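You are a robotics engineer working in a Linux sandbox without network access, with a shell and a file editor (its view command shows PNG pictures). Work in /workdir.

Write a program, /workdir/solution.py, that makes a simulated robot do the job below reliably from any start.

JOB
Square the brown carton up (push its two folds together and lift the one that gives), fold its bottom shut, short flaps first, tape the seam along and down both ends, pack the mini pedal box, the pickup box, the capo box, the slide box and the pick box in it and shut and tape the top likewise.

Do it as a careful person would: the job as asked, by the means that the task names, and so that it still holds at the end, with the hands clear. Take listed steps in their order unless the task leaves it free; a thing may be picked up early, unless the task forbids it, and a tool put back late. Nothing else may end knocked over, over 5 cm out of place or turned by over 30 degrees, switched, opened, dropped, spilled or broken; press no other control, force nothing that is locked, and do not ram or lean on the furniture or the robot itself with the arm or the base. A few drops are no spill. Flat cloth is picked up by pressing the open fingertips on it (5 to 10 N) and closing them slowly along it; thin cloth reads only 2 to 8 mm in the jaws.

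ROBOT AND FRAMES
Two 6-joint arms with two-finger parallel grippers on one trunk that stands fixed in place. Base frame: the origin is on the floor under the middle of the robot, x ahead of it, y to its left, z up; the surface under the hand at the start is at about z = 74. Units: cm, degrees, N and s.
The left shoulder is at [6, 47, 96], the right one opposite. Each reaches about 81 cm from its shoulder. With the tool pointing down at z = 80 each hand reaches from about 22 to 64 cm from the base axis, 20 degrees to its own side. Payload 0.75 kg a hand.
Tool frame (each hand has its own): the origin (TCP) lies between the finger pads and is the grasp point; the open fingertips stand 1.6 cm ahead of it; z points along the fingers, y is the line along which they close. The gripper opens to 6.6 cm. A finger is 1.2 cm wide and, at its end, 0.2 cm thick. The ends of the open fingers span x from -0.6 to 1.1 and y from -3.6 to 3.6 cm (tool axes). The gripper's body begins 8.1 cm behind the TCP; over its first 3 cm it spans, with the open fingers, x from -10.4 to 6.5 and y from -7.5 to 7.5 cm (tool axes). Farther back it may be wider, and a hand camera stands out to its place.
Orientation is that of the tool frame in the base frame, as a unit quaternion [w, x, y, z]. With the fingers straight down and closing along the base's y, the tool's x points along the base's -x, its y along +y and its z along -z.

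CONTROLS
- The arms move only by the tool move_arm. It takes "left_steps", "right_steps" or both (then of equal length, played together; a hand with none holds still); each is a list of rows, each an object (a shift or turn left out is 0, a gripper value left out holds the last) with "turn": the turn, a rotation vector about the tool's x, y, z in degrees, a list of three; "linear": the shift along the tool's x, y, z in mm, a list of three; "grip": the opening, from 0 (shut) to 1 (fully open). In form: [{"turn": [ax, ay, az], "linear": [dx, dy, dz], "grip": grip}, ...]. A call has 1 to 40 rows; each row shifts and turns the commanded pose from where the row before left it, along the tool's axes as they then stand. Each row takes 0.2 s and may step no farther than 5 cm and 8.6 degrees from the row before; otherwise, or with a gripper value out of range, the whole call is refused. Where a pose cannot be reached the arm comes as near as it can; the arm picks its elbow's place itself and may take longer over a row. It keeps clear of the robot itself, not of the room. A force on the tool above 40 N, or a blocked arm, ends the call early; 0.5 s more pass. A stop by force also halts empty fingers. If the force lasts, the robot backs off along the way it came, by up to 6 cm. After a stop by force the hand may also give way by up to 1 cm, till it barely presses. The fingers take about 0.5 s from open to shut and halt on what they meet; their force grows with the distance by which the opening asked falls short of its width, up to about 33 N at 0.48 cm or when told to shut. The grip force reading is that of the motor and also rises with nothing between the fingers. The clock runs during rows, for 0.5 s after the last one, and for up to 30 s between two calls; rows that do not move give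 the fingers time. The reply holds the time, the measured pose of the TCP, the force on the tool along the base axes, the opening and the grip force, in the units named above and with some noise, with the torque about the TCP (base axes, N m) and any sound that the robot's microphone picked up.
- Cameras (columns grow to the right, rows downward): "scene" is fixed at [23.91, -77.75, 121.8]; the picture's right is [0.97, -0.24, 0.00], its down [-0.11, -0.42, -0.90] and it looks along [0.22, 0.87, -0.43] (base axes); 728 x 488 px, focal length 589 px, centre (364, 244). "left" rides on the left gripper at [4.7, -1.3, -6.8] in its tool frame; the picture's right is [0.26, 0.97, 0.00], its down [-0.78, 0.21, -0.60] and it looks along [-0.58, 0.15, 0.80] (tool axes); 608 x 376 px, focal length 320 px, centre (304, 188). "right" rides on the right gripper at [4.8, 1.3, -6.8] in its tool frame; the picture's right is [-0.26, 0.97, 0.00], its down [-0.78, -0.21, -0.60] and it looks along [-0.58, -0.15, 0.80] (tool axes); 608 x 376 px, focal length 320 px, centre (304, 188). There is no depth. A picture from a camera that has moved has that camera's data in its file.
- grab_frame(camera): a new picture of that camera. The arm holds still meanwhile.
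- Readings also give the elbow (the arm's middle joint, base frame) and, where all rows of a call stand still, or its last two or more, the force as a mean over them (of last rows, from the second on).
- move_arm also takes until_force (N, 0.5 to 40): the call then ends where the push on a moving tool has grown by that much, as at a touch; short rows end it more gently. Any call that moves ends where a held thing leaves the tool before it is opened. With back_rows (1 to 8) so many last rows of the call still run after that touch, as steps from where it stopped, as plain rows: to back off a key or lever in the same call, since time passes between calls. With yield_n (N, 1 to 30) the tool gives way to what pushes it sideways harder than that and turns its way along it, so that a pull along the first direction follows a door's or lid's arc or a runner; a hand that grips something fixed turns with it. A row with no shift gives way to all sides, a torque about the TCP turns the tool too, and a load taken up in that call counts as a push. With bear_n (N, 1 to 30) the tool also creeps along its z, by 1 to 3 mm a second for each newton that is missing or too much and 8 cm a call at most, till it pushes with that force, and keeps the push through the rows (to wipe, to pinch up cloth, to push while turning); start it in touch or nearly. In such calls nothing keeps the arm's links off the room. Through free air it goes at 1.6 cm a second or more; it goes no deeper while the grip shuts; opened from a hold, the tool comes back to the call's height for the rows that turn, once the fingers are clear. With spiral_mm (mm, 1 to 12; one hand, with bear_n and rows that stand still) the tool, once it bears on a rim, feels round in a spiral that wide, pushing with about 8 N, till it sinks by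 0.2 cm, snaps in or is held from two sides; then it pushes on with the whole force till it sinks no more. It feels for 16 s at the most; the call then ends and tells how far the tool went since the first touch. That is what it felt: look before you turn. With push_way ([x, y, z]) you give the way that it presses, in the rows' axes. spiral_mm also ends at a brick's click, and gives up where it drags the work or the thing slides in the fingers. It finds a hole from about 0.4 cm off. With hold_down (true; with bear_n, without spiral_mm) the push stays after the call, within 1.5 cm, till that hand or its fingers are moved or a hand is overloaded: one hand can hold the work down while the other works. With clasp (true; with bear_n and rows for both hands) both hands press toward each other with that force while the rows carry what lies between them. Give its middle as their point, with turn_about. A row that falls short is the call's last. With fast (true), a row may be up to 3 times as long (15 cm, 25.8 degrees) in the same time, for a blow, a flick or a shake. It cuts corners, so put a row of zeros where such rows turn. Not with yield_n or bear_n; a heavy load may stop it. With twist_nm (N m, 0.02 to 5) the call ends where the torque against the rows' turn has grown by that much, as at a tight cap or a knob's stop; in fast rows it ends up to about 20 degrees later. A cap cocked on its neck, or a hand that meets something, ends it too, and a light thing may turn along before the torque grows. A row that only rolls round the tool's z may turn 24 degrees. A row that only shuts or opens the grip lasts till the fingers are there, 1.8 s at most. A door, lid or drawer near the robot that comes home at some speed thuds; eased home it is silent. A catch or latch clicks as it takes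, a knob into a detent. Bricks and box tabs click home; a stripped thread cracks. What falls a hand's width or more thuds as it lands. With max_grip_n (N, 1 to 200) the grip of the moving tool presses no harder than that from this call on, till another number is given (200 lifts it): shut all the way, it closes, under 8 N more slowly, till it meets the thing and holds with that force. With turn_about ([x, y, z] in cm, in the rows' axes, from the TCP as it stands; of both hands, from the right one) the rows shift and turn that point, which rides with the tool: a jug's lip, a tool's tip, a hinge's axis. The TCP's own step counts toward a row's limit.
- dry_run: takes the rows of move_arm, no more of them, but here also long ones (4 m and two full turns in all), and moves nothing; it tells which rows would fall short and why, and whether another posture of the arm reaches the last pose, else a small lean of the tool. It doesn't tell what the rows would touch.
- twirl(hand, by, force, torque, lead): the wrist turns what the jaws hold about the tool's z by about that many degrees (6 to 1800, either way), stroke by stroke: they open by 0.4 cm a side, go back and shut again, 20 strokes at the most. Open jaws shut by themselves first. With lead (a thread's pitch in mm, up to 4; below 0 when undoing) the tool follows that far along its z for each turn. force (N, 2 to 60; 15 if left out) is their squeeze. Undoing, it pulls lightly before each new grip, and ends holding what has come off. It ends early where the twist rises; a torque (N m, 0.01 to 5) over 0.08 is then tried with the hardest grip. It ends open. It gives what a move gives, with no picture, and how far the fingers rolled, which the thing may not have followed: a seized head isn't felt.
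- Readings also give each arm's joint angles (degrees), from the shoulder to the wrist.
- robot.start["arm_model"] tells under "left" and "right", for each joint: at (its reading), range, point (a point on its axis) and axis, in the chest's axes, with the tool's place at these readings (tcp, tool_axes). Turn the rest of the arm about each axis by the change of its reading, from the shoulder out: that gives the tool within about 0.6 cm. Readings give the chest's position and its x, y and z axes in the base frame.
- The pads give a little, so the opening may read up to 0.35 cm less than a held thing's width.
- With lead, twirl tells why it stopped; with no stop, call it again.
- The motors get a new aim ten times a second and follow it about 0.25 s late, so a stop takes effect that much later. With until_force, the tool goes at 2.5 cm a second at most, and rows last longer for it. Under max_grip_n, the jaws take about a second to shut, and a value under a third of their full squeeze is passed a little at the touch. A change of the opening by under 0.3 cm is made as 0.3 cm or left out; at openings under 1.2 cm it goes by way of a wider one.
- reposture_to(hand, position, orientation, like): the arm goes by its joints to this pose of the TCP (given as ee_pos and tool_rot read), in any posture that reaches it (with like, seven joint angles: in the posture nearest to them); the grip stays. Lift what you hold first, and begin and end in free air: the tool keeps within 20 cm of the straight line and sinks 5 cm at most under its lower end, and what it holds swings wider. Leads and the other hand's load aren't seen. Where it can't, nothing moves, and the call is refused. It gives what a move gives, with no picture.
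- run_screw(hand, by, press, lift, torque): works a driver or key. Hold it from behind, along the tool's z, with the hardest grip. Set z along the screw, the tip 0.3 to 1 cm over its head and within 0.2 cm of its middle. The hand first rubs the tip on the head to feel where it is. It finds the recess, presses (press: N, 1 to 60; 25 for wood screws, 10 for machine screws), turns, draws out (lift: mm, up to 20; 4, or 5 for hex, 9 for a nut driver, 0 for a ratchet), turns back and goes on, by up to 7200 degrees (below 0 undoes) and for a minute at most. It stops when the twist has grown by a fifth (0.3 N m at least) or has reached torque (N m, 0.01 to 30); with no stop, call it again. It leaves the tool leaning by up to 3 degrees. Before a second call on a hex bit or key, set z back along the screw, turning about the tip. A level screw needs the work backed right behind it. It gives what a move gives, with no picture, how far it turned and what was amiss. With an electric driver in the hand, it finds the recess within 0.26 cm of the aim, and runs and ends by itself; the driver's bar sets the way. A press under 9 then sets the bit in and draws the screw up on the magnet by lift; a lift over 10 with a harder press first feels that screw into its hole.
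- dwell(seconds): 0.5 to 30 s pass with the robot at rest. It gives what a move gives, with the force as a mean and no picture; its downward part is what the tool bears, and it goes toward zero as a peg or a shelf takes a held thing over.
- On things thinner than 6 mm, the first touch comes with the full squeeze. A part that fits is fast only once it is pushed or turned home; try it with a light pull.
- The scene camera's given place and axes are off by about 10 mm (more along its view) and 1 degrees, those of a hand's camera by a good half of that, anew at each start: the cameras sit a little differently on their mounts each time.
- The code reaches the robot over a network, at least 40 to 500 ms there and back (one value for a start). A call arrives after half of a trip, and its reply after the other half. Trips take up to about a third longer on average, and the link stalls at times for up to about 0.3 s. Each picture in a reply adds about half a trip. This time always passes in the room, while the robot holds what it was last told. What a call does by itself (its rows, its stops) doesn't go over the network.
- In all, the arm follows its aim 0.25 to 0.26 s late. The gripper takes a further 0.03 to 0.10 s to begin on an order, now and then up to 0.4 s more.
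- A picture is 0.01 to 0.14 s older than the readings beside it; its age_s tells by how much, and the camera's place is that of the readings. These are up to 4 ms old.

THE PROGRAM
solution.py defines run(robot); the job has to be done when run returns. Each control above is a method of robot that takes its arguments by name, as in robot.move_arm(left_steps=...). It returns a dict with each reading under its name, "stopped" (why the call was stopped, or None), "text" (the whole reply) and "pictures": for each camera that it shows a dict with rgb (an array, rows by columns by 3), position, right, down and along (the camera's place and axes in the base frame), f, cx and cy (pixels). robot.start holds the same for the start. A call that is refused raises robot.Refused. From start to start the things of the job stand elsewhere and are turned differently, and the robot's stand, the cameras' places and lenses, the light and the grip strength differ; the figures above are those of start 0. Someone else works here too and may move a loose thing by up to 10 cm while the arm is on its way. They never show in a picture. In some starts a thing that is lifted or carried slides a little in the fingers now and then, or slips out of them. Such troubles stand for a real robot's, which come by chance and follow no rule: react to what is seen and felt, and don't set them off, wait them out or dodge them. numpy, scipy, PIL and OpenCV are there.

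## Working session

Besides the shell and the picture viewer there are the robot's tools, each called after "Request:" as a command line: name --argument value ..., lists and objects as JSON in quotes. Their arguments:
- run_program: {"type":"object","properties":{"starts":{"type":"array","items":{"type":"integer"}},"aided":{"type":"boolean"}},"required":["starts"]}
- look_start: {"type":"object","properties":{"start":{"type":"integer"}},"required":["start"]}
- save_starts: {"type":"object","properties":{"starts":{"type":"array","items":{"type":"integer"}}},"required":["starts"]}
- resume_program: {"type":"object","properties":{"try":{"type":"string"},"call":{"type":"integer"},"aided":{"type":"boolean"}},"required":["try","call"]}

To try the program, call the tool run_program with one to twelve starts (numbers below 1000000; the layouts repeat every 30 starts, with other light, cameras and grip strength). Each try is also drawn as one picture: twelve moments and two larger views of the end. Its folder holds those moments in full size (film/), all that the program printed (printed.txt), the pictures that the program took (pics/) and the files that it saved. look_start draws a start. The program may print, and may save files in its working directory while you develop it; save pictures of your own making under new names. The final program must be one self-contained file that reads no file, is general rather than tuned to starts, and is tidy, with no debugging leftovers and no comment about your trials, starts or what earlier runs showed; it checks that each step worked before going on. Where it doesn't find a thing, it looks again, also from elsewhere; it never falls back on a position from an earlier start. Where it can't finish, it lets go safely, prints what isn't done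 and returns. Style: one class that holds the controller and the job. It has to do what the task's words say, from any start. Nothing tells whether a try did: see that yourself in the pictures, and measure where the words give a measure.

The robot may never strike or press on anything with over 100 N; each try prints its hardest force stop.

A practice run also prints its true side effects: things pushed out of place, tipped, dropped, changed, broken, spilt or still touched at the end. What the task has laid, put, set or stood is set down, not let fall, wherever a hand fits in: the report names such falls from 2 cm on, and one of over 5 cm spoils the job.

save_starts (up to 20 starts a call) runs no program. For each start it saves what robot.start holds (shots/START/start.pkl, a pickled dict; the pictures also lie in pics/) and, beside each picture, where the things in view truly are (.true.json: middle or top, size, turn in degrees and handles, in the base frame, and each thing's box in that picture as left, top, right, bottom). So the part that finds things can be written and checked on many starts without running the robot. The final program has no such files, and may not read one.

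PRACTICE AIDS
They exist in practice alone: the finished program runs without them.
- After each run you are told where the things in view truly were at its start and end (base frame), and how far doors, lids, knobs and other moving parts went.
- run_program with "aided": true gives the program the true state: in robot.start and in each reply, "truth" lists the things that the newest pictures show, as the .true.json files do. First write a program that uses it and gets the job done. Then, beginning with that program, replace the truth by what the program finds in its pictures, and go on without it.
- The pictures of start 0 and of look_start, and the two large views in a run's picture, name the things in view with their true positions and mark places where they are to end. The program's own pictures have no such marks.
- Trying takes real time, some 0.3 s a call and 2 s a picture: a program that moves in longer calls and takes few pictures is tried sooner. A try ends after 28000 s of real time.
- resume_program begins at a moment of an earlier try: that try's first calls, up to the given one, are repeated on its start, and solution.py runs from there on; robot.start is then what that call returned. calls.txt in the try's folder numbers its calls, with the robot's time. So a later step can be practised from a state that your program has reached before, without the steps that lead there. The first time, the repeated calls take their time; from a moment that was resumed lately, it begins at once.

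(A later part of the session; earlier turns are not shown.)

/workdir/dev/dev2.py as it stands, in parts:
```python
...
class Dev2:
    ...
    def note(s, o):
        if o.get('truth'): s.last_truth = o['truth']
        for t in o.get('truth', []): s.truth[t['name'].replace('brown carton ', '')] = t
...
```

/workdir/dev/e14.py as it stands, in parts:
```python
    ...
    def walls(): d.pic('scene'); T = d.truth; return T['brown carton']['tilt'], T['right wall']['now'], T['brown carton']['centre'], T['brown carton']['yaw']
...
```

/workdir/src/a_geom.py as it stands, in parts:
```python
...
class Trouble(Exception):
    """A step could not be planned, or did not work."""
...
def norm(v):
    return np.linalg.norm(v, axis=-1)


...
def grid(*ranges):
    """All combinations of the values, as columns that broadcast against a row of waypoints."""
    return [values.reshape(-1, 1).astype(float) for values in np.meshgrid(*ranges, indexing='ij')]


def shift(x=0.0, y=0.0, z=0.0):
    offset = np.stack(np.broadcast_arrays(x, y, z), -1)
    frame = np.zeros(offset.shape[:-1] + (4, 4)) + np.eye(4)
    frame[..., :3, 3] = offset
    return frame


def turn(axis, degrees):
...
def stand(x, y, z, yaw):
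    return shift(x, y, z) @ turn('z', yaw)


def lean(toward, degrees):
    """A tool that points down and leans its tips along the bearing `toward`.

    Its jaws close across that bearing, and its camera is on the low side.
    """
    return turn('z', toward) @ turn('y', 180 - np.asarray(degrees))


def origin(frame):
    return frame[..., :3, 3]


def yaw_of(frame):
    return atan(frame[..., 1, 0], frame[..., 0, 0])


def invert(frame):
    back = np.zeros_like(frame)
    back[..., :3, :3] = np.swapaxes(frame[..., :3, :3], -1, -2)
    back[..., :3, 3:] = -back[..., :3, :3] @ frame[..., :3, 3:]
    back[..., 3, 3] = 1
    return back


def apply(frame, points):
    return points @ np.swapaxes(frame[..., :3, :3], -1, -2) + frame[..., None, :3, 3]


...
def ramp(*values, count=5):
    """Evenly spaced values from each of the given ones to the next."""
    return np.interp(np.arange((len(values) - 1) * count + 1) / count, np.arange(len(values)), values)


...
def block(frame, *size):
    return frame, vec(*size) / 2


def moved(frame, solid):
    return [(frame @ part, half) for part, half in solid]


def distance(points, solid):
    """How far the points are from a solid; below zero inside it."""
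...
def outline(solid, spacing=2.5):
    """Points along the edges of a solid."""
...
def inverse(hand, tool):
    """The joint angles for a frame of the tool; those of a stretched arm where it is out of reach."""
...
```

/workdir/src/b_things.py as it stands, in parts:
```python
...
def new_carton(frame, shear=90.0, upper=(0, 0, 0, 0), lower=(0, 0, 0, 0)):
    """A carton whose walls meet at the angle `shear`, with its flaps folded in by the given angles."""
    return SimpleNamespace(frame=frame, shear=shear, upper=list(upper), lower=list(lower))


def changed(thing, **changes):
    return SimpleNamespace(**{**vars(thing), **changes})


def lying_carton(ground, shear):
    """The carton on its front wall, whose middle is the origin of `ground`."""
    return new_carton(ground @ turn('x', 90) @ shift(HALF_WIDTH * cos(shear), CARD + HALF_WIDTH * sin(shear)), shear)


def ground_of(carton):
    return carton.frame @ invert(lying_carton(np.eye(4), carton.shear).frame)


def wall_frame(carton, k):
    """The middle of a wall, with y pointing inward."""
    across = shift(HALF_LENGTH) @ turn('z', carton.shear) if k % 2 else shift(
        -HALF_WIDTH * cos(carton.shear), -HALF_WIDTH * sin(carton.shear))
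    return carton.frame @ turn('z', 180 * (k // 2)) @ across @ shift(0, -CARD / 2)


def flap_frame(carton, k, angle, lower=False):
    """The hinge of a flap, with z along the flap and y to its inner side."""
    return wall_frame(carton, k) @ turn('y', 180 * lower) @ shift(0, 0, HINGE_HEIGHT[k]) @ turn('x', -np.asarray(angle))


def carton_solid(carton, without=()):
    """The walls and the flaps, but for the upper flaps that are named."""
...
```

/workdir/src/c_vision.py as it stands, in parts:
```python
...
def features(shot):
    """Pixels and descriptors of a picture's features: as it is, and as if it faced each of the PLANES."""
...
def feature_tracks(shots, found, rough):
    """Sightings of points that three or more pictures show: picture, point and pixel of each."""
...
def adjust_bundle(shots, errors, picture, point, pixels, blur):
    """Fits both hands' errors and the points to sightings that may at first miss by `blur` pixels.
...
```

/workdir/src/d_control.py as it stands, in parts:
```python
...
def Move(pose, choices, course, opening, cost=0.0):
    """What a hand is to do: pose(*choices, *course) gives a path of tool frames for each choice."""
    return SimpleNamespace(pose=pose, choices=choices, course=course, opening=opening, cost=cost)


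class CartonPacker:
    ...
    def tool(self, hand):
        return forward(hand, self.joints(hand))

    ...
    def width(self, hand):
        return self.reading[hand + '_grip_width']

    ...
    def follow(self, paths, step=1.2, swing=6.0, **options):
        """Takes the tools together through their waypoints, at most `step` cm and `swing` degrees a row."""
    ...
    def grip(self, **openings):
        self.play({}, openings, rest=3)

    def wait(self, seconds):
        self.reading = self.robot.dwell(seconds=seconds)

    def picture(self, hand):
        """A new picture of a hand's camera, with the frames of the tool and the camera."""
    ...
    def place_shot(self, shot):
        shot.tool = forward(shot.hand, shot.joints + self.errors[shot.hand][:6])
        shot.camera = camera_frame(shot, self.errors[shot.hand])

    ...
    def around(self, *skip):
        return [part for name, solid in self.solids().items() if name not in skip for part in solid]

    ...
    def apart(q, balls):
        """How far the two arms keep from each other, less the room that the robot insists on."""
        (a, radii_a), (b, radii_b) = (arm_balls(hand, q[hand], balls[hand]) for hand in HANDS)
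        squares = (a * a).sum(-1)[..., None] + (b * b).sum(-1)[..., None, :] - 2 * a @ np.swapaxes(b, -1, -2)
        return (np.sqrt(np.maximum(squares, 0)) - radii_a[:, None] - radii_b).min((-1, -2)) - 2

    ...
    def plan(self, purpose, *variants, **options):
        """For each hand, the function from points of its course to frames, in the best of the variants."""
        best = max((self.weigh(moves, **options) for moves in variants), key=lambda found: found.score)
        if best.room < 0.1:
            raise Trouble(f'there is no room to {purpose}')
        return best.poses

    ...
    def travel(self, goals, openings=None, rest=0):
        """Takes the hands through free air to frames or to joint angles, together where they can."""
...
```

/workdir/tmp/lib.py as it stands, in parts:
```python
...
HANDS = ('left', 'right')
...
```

```bash
cd /workdir; cat > src/e_look.py <<'E'

    # ------------------------------------------------------------ looking

    def calibrate(self):
        """Surveys the table, and finds the errors of the arms' readings from what the pictures have in common."""
        shots = []
        for pair in SURVEY:
            self.travel({hand: vec(*q) for hand, q in zip(HANDS, pair)}, rest=1)
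            shots += [self.picture(hand) for hand in HANDS]
        found = [features(shot) for shot in shots]
        for rough, blur in ((True, 20), (False, 2)):
            errors, points, counts = adjust_bundle(shots, self.errors, *feature_tracks(shots, found, rough), blur)
            for hand in HANDS:
                self.aim[hand] = self.aim[hand] + (errors[hand] - self.errors[hand])[:6]
            self.errors = errors
            for shot in shots:
                self.place_shot(shot)
        self.see_table(shots, points)

    def look_at(self, place, hands=HANDS, span=40, slants=(25, 40)):
        """Pictures of a place, from poses near to where the hands are."""
        moves = {}
        for hand in hands:
            def pose(bearing, slant, roll, reach, mount=self.mount[hand]):
                camera = shift(*place) @ lean(bearing, slant) @ turn('z', roll) @ turn('x', -7) @ shift(0, 0, -reach)
                return camera @ invert(mount)

            choices = grid(range(0, 360, 20), slants, range(0, 360, 30), (span, 1.2 * span))
            way = norm(inverse(hand, pose(*choices)) - self.aim[hand])
            moves[hand] = Move(pose, choices, (), OPEN, way / 200 + choices[3] / span)
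        poses = self.plan('look', moves)
        self.travel({hand: poses[hand]()[0] for hand in hands},
                    {hand: OPEN for hand in hands if self.load[hand] is None}, rest=1)
        return [self.picture(hand) for hand in hands]

    def look_at_carton(self):
        self.see_carton(self.look_at(origin(self.carton.frame)))
E
cat > src/f_job.py <<'E'

    # ------------------------------------------------------------ squaring the carton up

    def run_course(self, poses, courses, **options):
        self.follow({hand: poses[hand](*course) for hand, course in courses.items()}, **options)

    def fold_moves(self, ground):
        """The left hand as a stop at the left fold, and the right one pushing on the other fold and lifting it."""
        def stop(aside, bearing, slant, roll, gap, up, rock=0):
            half = np.where(roll % 180, 0.2, 0.6)
            edge = shift(-HALF_LENGTH - gap, aside, up + 2 * half * sin(slant))
            return ground @ edge @ lean(bearing, slant + rock) @ shift(half) @ turn('z', roll) @ TIPS

        def lifter(aside, roll, span, rise, up=0, rock=0):
            edge = shift(span * cos(rise) - HALF_LENGTH, aside, 0.75 + up + span * sin(rise))
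            slant = np.where(roll, 20, 27) - 0.8 * np.minimum(rise, 12) + rock
            return ground @ edge @ lean(180, slant) @ shift(0.6) @ turn('z', roll) @ TIPS

        aside, bearing, slant, roll = stops = grid((-3, 0, 3), range(-45, 46, 15), (18, 24, 31, 39, 47), (-90, 0, 90, 180))
        blunt = np.where(roll % 180, slant < 28, (slant > 25) | (slant < 23) & (roll == 0))
        lifters = grid((-1.5, 0, 1.5), (0, 180))
        return {'left': Move(stop, stops, (vec(0.8, 0.8, 0, 0, 0), vec(7, 0, 0, 0, 0)), 0,
                             9 * blunt + np.abs(aside) / 8 + np.abs(bearing) / 60 + (roll != 180) / 3),
                'right': Move(lifter, lifters, (vec(38.8, 38.8, 38, 36.2, 33.8), vec(0, 0, 0, 15, 23), vec(7, 0, 0, 0, 0)),
                              4.5, np.abs(lifters[0]) / 8 + (lifters[1] == 0) / 2)}

    def fold_options(self, ground):
        return {'touch': ('table', 'carton'), 'carton': carton_solid(lying_carton(ground, vec(2, 2, 2, 36, 55)))}

    def open_folds(self):
        """Pushes the two folds together and lifts the right one, till the walls come apart."""
        ground = ground_of(self.carton)
        poses = self.plan('push the folds together', self.fold_moves(ground), **self.fold_options(ground))
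        stop, lifter = poses['left'], poses['right']

        def span():
            return norm(origin(self.tool('left') @ invert(stop(0, 0)) @ ground @ shift(-HALF_LENGTH, 0, 0.4))[0]
                        - origin(self.tool('right') @ shift(0.25, 0, 1.6))) - 0.6

        self.travel({'left': stop(0.8, 7)[0], 'right': lifter(38.8, 0, 7)[0]}, {'left': 0, 'right': 4.5})
        self.follow({'left': stop(0.8, -0.1), 'right': lifter(38.8, 0)}, rest=1)
        self.follow({'left': stop(-0.6, -0.1), 'right': lifter(37.6, 0)}, step=0.4, rest=1)
        self.note('touch', span())
        self.follow({'left': stop(-1.4, -0.1), 'right': lifter(36.8, ramp(0, 15))}, step=0.8, rest=1)
        self.note('lifted', span())
        for rock in (6, -6, 6, -6):
            if span() < 37.2:
                break
            self.follow({'left': stop(-1.6, -0.1, rock), 'right': lifter(36.5, 15, 0, rock)}, swing=3, rest=1)
            self.note('rock', span())
        opened = span() < 37.2
        if opened:
            self.follow({'left': stop(-0.2, -0.1), 'right': lifter(vec(35.8, 34.9, 33.8), vec(16, 19.5, 23))}, rest=3)
            self.note('arc', span())
        self.follow({'left': stop(vec(0, 0, 0.8), 0), 'right': lifter(vec(37.4, 38.2, 39), vec(10, 3, 2))})
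        self.follow({'left': stop(0.8, 7), 'right': lifter(39, 2, 9)}, step=2.5, free=True)
        if not opened:
            raise Trouble('the folds did not give')
        self.carton = lying_carton(ground, 15)

    def crease_walls(self):
        """Takes the lifted fold between the open fingers, and carries it so far over that the walls stay upright."""
        ground, opening = ground_of(self.carton), 5.5

        def cradle(aside, tilt, roll, shear, back=0, press=0):
            slant = np.interp(shear, (20, 50, 90, 135), (32, 40, 42, 24))
            drop = opening * sin(slant) - CARD * (1 + cos(shear))
            down = np.maximum(shear, 90 - slant)
            tip = shift(HALF_LENGTH + 2 * HALF_WIDTH * cos(shear) + CARD * sin(shear) - drop * cos(down) / sin(down), aside,
                        CARD * (1 - cos(shear)) + 2 * HALF_WIDTH * sin(shear) - drop - press)
            return ground @ tip @ turn('x', tilt) @ lean(180, slant) @ shift(-opening / 2, 0, -back) @ turn('z', roll) @ TIPS

        stop = self.fold_moves(ground)['left']
        stop.course, stop.cost = (vec(0.8, 0, 0, 0, 2, 12, 14), vec(7, 0, 0, 0, 6, 12, 16)), np.abs(stop.choices[0]) / 8
        shears, cradles = vec(14, 14, 45, 76, 76, 105, 135), grid((-2, 0, 2), (-12, 0, 12), (-90, 90))
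        moves = {'left': stop, 'right': Move(cradle, cradles, (shears, vec(7, 0, 0, 0, 0, 0, 0)), opening,
                                             np.abs(cradles[0]) / 8 + np.abs(cradles[1]) / 24)}
        poses = self.plan('raise the walls', moves, touch=('table', 'carton'), carton=carton_solid(lying_carton(ground, shears)))
        stop, cradle = poses['left'], poses['right']

        def swing(*shears):
            shears = ramp(*shears, count=8)
            self.follow({'right': cradle(shears, 0, np.interp(shears, (65, 76, 110, 135), (0, 0.5, 0.5, 0.3)))}, step=1.5)

        self.travel({'left': stop(0.8, 7)[0], 'right': cradle(14, 7)[0]}, {'left': 0, 'right': opening})
        self.follow({'left': stop(vec(0.8, 0.2), 0), 'right': cradle(14, vec(2, 0))})
        swing(14, 45, 76)
        self.note('cradle')
        self.follow({'left': stop(vec(1, 2, 12, 14), vec(0.5, 6, 12, 16))}, step=2.5, free=True)
        swing(76, 105, 138)
        self.wait(10)
        self.note('over')
        self.follow({'right': cradle(ramp(138, 110, 80, count=6))}, step=1.5)
        self.follow({'right': cradle(80, 7)}, step=2, free=True)
        self.carton = lying_carton(ground, 82)

    # ------------------------------------------------------------ standing it up and closing it

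    def room_for(self, frames, points, *skip):
        """How far a thing, given by points in its frame, keeps from the rest along each of its paths."""
        return distance(apply(frames, points), self.around('table', *skip)).min((-1, -2))

    def work_place(self, height):
        """Where the carton is to stand: on the table, clear of the other things, and handy for both arms."""
        x, y, yaw = grid(np.arange(30, 48.0), np.arange(-26, -3.0), (-30, -40, -50))
        frames = stand(x, y, height, yaw)
        points = outline([block(shift(0, 0, TABLE + 7 - height), 23, 17, 14)])
        room = np.minimum(self.room_for(frames, points, 'carton'), distance(apply(frames, points), moved(self.gun_home, GUN_HEAD + GUN_HANDLE)).min((1, 2)))
        on_table = apply(frames, points)[..., 0].min((1, 2)) - self.table[0]
        cost = np.hypot(x - 37, (y + 14) / 1.5) + np.abs(yaw + 40) / 5
        return frames[np.argmax(10 * np.minimum(room, 3) + 10 * np.minimum(on_table, 0.5) - cost[:, 0]), 0]

    def stand_up(self):
        """Takes the carton by its uppermost bottom flap, and stands it on its top flaps."""
        start, goal, carton = self.carton.frame, self.work_place(ON_FLAPS), self.carton
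        heading, points = yaw_of(start), outline(carton_solid(changed(carton, frame=np.eye(4))))

        def carried(half_turns, lift, share):
            tilt, moving = 90 * np.clip(1.1 - share / 0.6, 0, 1), np.clip((share - 0.1) / 0.8, 0, 1)
            height = (ON_FLAPS - TABLE) * cos(tilt) + (start[2, 3] - TABLE) * sin(tilt)
            x, y = (start[k, 3] + (goal[k, 3] - start[k, 3]) * moving for k in (0, 1))
            yaw = heading + (yaw_of(goal) + 180 * half_turns - heading) * np.clip((share - 0.2) / 0.7, 0, 1)
            return stand(x, y, TABLE + height + lift * np.minimum(1, 10 * np.minimum(share, 1 - share)), yaw) @ turn('x', tilt)

        def pinch(half_turns, lift, along, skew, pitch, roll, share, back=0):
            flap = flap_frame(changed(carton, frame=carried(half_turns, lift, share)), 2, -pitch * np.clip(1 - 4 * share, 0, 1))
            return flap @ shift(along, 0, FLAP - 2.3) @ turn('y', 180 + skew) @ turn('z', roll) @ shift(0, 0, -back)

        choices = grid((-1, 0, 1), (3, 10), (-5, 0, 5), range(-50, 51, 20), (0, 7, 14), (0, 180))
        half_turns, lift, along, skew, pitch, _ = choices
        shares = np.linspace(0, 1, 11)
        tight = np.clip(1.5 - self.room_for(carried(half_turns, lift, shares[1:-1]), points, 'carton'), 0, 9)[:, None]
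        cost = 2 * tight + lift / 30 + np.abs(along) / 8 + np.abs(skew) / 100 + pitch / 14 + np.abs(half_turns) / 5
        move = Move(pinch, choices, (np.r_[0, shares, 1], np.r_[7, 0 * shares, 7]), 4, cost)
        self.park('left')
        pinch = self.plan('stand the carton up', {'right': move}, skip=('carton',))['right']
        self.travel({'right': pinch(0, 7)[0]}, {'right': 4})
        self.follow({'right': pinch(0)}, rest=1)
        self.grip(right=0)
        self.note('pinch', self.width('right'))
        if not 0.1 < self.width('right') < 0.9:
            raise Trouble('the flap is not between the fingers')
        self.follow({'right': pinch(np.linspace(0, 1, 41))}, step=1.8, rest=2)
        self.note('stood', self.width('right'))
        self.grip(right=4)
        self.follow({'right': pinch(1, 8)}, step=2, free=True)
        self.carton = new_carton(goal, 85)

    def park(self, *hands):
        self.travel({hand: REST[hand] for hand in hands})

    def push_flaps(self, walls, angles, reach, lateral, bearings, slants, purpose):
        """Poses for both hands that push two opposite upper flaps over together, with shut fingers."""
        carton = changed(self.carton, shear=90)
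        variants = []
        for k_left, k_right in (walls, walls[::-1]):
            for along in lateral:
                moves = {}
                for hand, k in (('left', k_left), ('right', k_right)):
                    def pose(aside, bearing, slant, roll, angle, out=0, up=0, k=k, along=along):
                        wall = wall_frame(carton, k)
                        tip = origin(flap_frame(carton, k, angle) @ shift(along * (1 if k < 2 else -1) + aside, -0.4 - out, reach(angle)))
                        return (shift(tip[..., 0], tip[..., 1], tip[..., 2] + up) @ lean(yaw_of(wall) + 90 + bearing, slant)
                                @ turn('z', roll) @ TIPS)

                    moves[hand] = (pose, k)
                variants.append(moves)
        return variants

    def work(self):
        pass
E
echo
```

```text
(no output)
```

```bash
cd /workdir; cat dev/e26.py; tail -25 runs/038_start0/printed.txt | cut -c1-260; echo ======; tail -22 runs/039_start0/printed.txt | cut -c1-260; python3 - <<'E'
import pickle
L=pickle.load(open('/workdir/runs/038_start0/log.pkl','rb'))
for x in L[-3:]:
    print(x.get('kind'), [ {a:b for a,b in t.items() if a!='box'} for t in (x.get('truth') or []) if 'tape' in t['name']])
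print([ (k,v) for k,v in L[-1].get('r',{}).items() if k in('heard','text')])
E
```

```text
def exp(d):
    d.pic('scene'); c, u = standing(d); c = c + UP*.8; t = -u; g = inhand(d); M = np.c_[u, UP, np.cross(UP, u)]
    def go(*W, pic=True, **k):
        d.go(right=[hand_for(c + u*s + UP*z, gun_frame(t, el), g) for s, z, el in W], step=.8, ang=4, quiet=True, **k)
        if pic: d.pic('scene'); T = d.truth; print(d.ncall, W[-1], M.T @ (roller(d) - c), 'F', np.round(d.r['right_wrist_force']), 'carton', T['brown carton']['centre'], T['front bottom flap']['now'], T['back bottom flap']['now'])
    go((15,-5,88), (14,-5,104), pic=False); go((11.2,-5,104)); go((11.2,-2,104)); go((11.2,.3,104), (10.6,1.2,104), (9.8,1.2,100)); go((9,.7,95), (8,.5,90), (3,.5,90))
    d.rel(dl=UP*3, quiet=True); d.rel(dl=UP*5 + t*15, quiet=True); go((2,.5,90)); go((-3,.5,100)); go((-3,.5,120)); go((-3,.8,135)); go((-3,1.2,150)); go((-3,5,150))
resumed from /workdir/runs/034_start0/states.pkl 136
   inhand [-5.  -1.8  0.4] phi 41.4 wy 1.6 roller [ 39.9 -23.3  87.4]
140 (11.2, -5, 104) [12.6  -5.39  0.13] F [ -8. -10.  -8.] carton [31.0, -9.7, 87.1] 90.4 90.0
142 (11.2, -2, 104) [12.43 -2.61 -0.41] F [  2.  -0. -13.] carton [31.0, -9.7, 87.1] 90.4 90.0
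144 (9.8, 1.2, 100) [ 9.96  1.18 -0.07] F [-5. -7. -8.] carton [31.1, -9.7, 87.1] 90.4 90.1
    ['heard: rip, rip, rip']
146 (3, 0.5, 90) [3.13 1.09 0.06] F [ -4. -10.  -2.] carton [31.1, -9.7, 87.1] 90.4 90.3
150 (2, 0.5, 90) [2.1  1.1  0.01] F [ -4. -10.  -3.] carton [31.1, -9.7, 87.1] 90.4 90.3
    ['heard: rip']
152 (-3, 0.5, 100) [-3.21  0.92  0.07] F [ 6. 11.  6.] carton [31.1, -9.7, 87.1] 90.4 90.3
154 (-3, 0.5, 120) [-3.37  0.84 -0.03] F [ 7. 10.  2.] carton [31.1, -9.7, 87.1] 90.4 90.3
156 (-3, 0.8, 135) [-3.05  2.04 -0.09] F [7. 7. 5.] carton [31.1, -9.7, 87.1] 90.4 90.3
    ["right hand out of reach, approached as far as the arm can: row 1 (row 1: the arm can't take that pose from this posture; short by 0.7 cm and 1.0 degrees)"]
(-3,.5,100)); go((-3,.5,120)); go((-3,.8,135)); go((-3,1.2,150)); go((-3,5,150))
                                                                                                                                     ~~^^^^^^^^^^^^^^
  File "solution.py", line 366, in go
    d.go(right=[hand_for(c + u*s + UP*z, gun_frame(t, el), g) for s, z, el in W], step=.8, ang=4, quiet=True, **k)
    ~~~~^^^^^^^^^^^^^^^^^^^^^^^^^^^^^^^^^^^^^^^^^^^^^^^^^^^^^^^^^^^^^^^^^^^^^^^^^^^^^^^^^^^^^^^^^^^^^^^^^^^^^^^^^^
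  File "solution.py", line 209, in go
    if 'out of reach' in o['text']: raise RuntimeError('fell short')
                                    ^^^^^^^^^^^^^^^^^^^^^^^^^^^^^^^^
RuntimeError: fell short

======
resumed from /workdir/runs/034_start0/states.pkl 136
   inhand [-5.  -1.8  0.4] phi 41.4 wy 1.6 roller [ 39.9 -23.3  87.4]
#138 l [38.8 -5.4 90.5] err [ 0.2 -0.5  3.4] rot [-3.2 -1.3  0.4] F [-5  7 14] w 2.93 q [-50  33  77 -46  35  69]
139 (14.5, -5, 102) 0 F [ 8.  8. -0.] T [-0.15, 0.18, -0.15]
140 (13.3, -5, 102) 0 F [-7. -6. -8.] T [0.22, -0.15, 0.17]
141 (12, -5, 102) 0 F [-5. -8. -9.] T [0.05, -0.12, 0.14]
142 (11, -5, 102) 0 F [ -7. -13.  -8.] T [-0.33, -0.12, 0.25]
143 (10, -5, 102) 0 F [ -6. -12.  -8.] T [-0.58, -0.12, 0.2]
144 (9, -5, 102) 0 F [ -6. -14.  -7.] T [-0.73, -0.11, 0.21]
   [11.47 -5.73  0.31] carton [31.0, -9.7, 87.1]
146 (9.5, -5, 102) 5 F [ 9.  5. -2.] T [-0.88, 0.22, -0.24]
147 (9.5, -5, 102) 10 F [-10.  -9.  -8.] T [-1.02, 0.15, -0.11]
148 (9.5, -5, 102) -5 F [ -6. -12.  -7.] T [-0.43, -0.04, 0.32]
149 (9.5, -5, 102) -10 F [ -4. -13.  -8.] T [-0.53, -0.03, 0.31]
150 (9, -5, 102) 0 F [ 8.  6. -2.] T [-1.13, 0.12, -0.26]
    ['heard: rip']
151 (9, -1, 102) 0 F [  3.  -3. -13.] T [-0.62, -0.24, 0.14]
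   [11.27 -1.78 -0.27] carton [31.0, -9.7, 87.1]
move []
pic [{'name': 'red tape gun', 'centre': [39.7, -20.1, 100.9], 'size': [30.7, 12.5, 5.8], 'yaw': 93.0, 'tilt': 90, 'foot_top_z': [85.9, 116.0], 'handles': [[40.0, -25.7, 108.6]]}]
move []
[('text', "time_s: 318.6\nleft_ee_pos: [38.35, 10.25, 101.33]\nleft_tool_rot: [0.298, 0.648, 0.654, -0.253]\nleft_wrist_force: [4.8, -4.1, -3.9]\nleft_ft_torque: [-0.05, -0.09, 0.07]\nleft_grip_width: 2.93\nleft_finger_force: 0.2\nleft_joint angles: [35.8, 7.8, 0.0, 101.1, 47.1, 48.0, -79.2]\nleft_elbow: [14.1, 41.2, 124.89]\nright_ee_pos: [39.5, -22.38, 106.0]\nright_tool_rot: [-0.369, 0.834, -0.102, 0.397]\nright_wrist_force: [2.2, 5.1, 7.5]\nright_ft_torque: [-0.09, 0.3, -0.13]\nright_grip_width: 2.17\nright_finger_force: 32.4\nright_joint angles: [36.5, -18.9, 0.0, 132.7, -40.8, 0.7, -89.1]\nright_elbow: [2.7, -49.39, 126.29]\nright hand out of reach, approached as far as the arm can: row 1 (row 1: the arm can't take that pose from this posture; short by 0.7 cm and 1.0 degrees)\nright joints allow a turn about the tool's z of: [310.0, -220.0]\nchest position: [-0.03, -0.0, 96.0]\nchest axes: [[1.0, 0.0, 0.0001], [0.0, 1.0, 0.0], [-0.0001, 0.0, 1.0]]")]
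```

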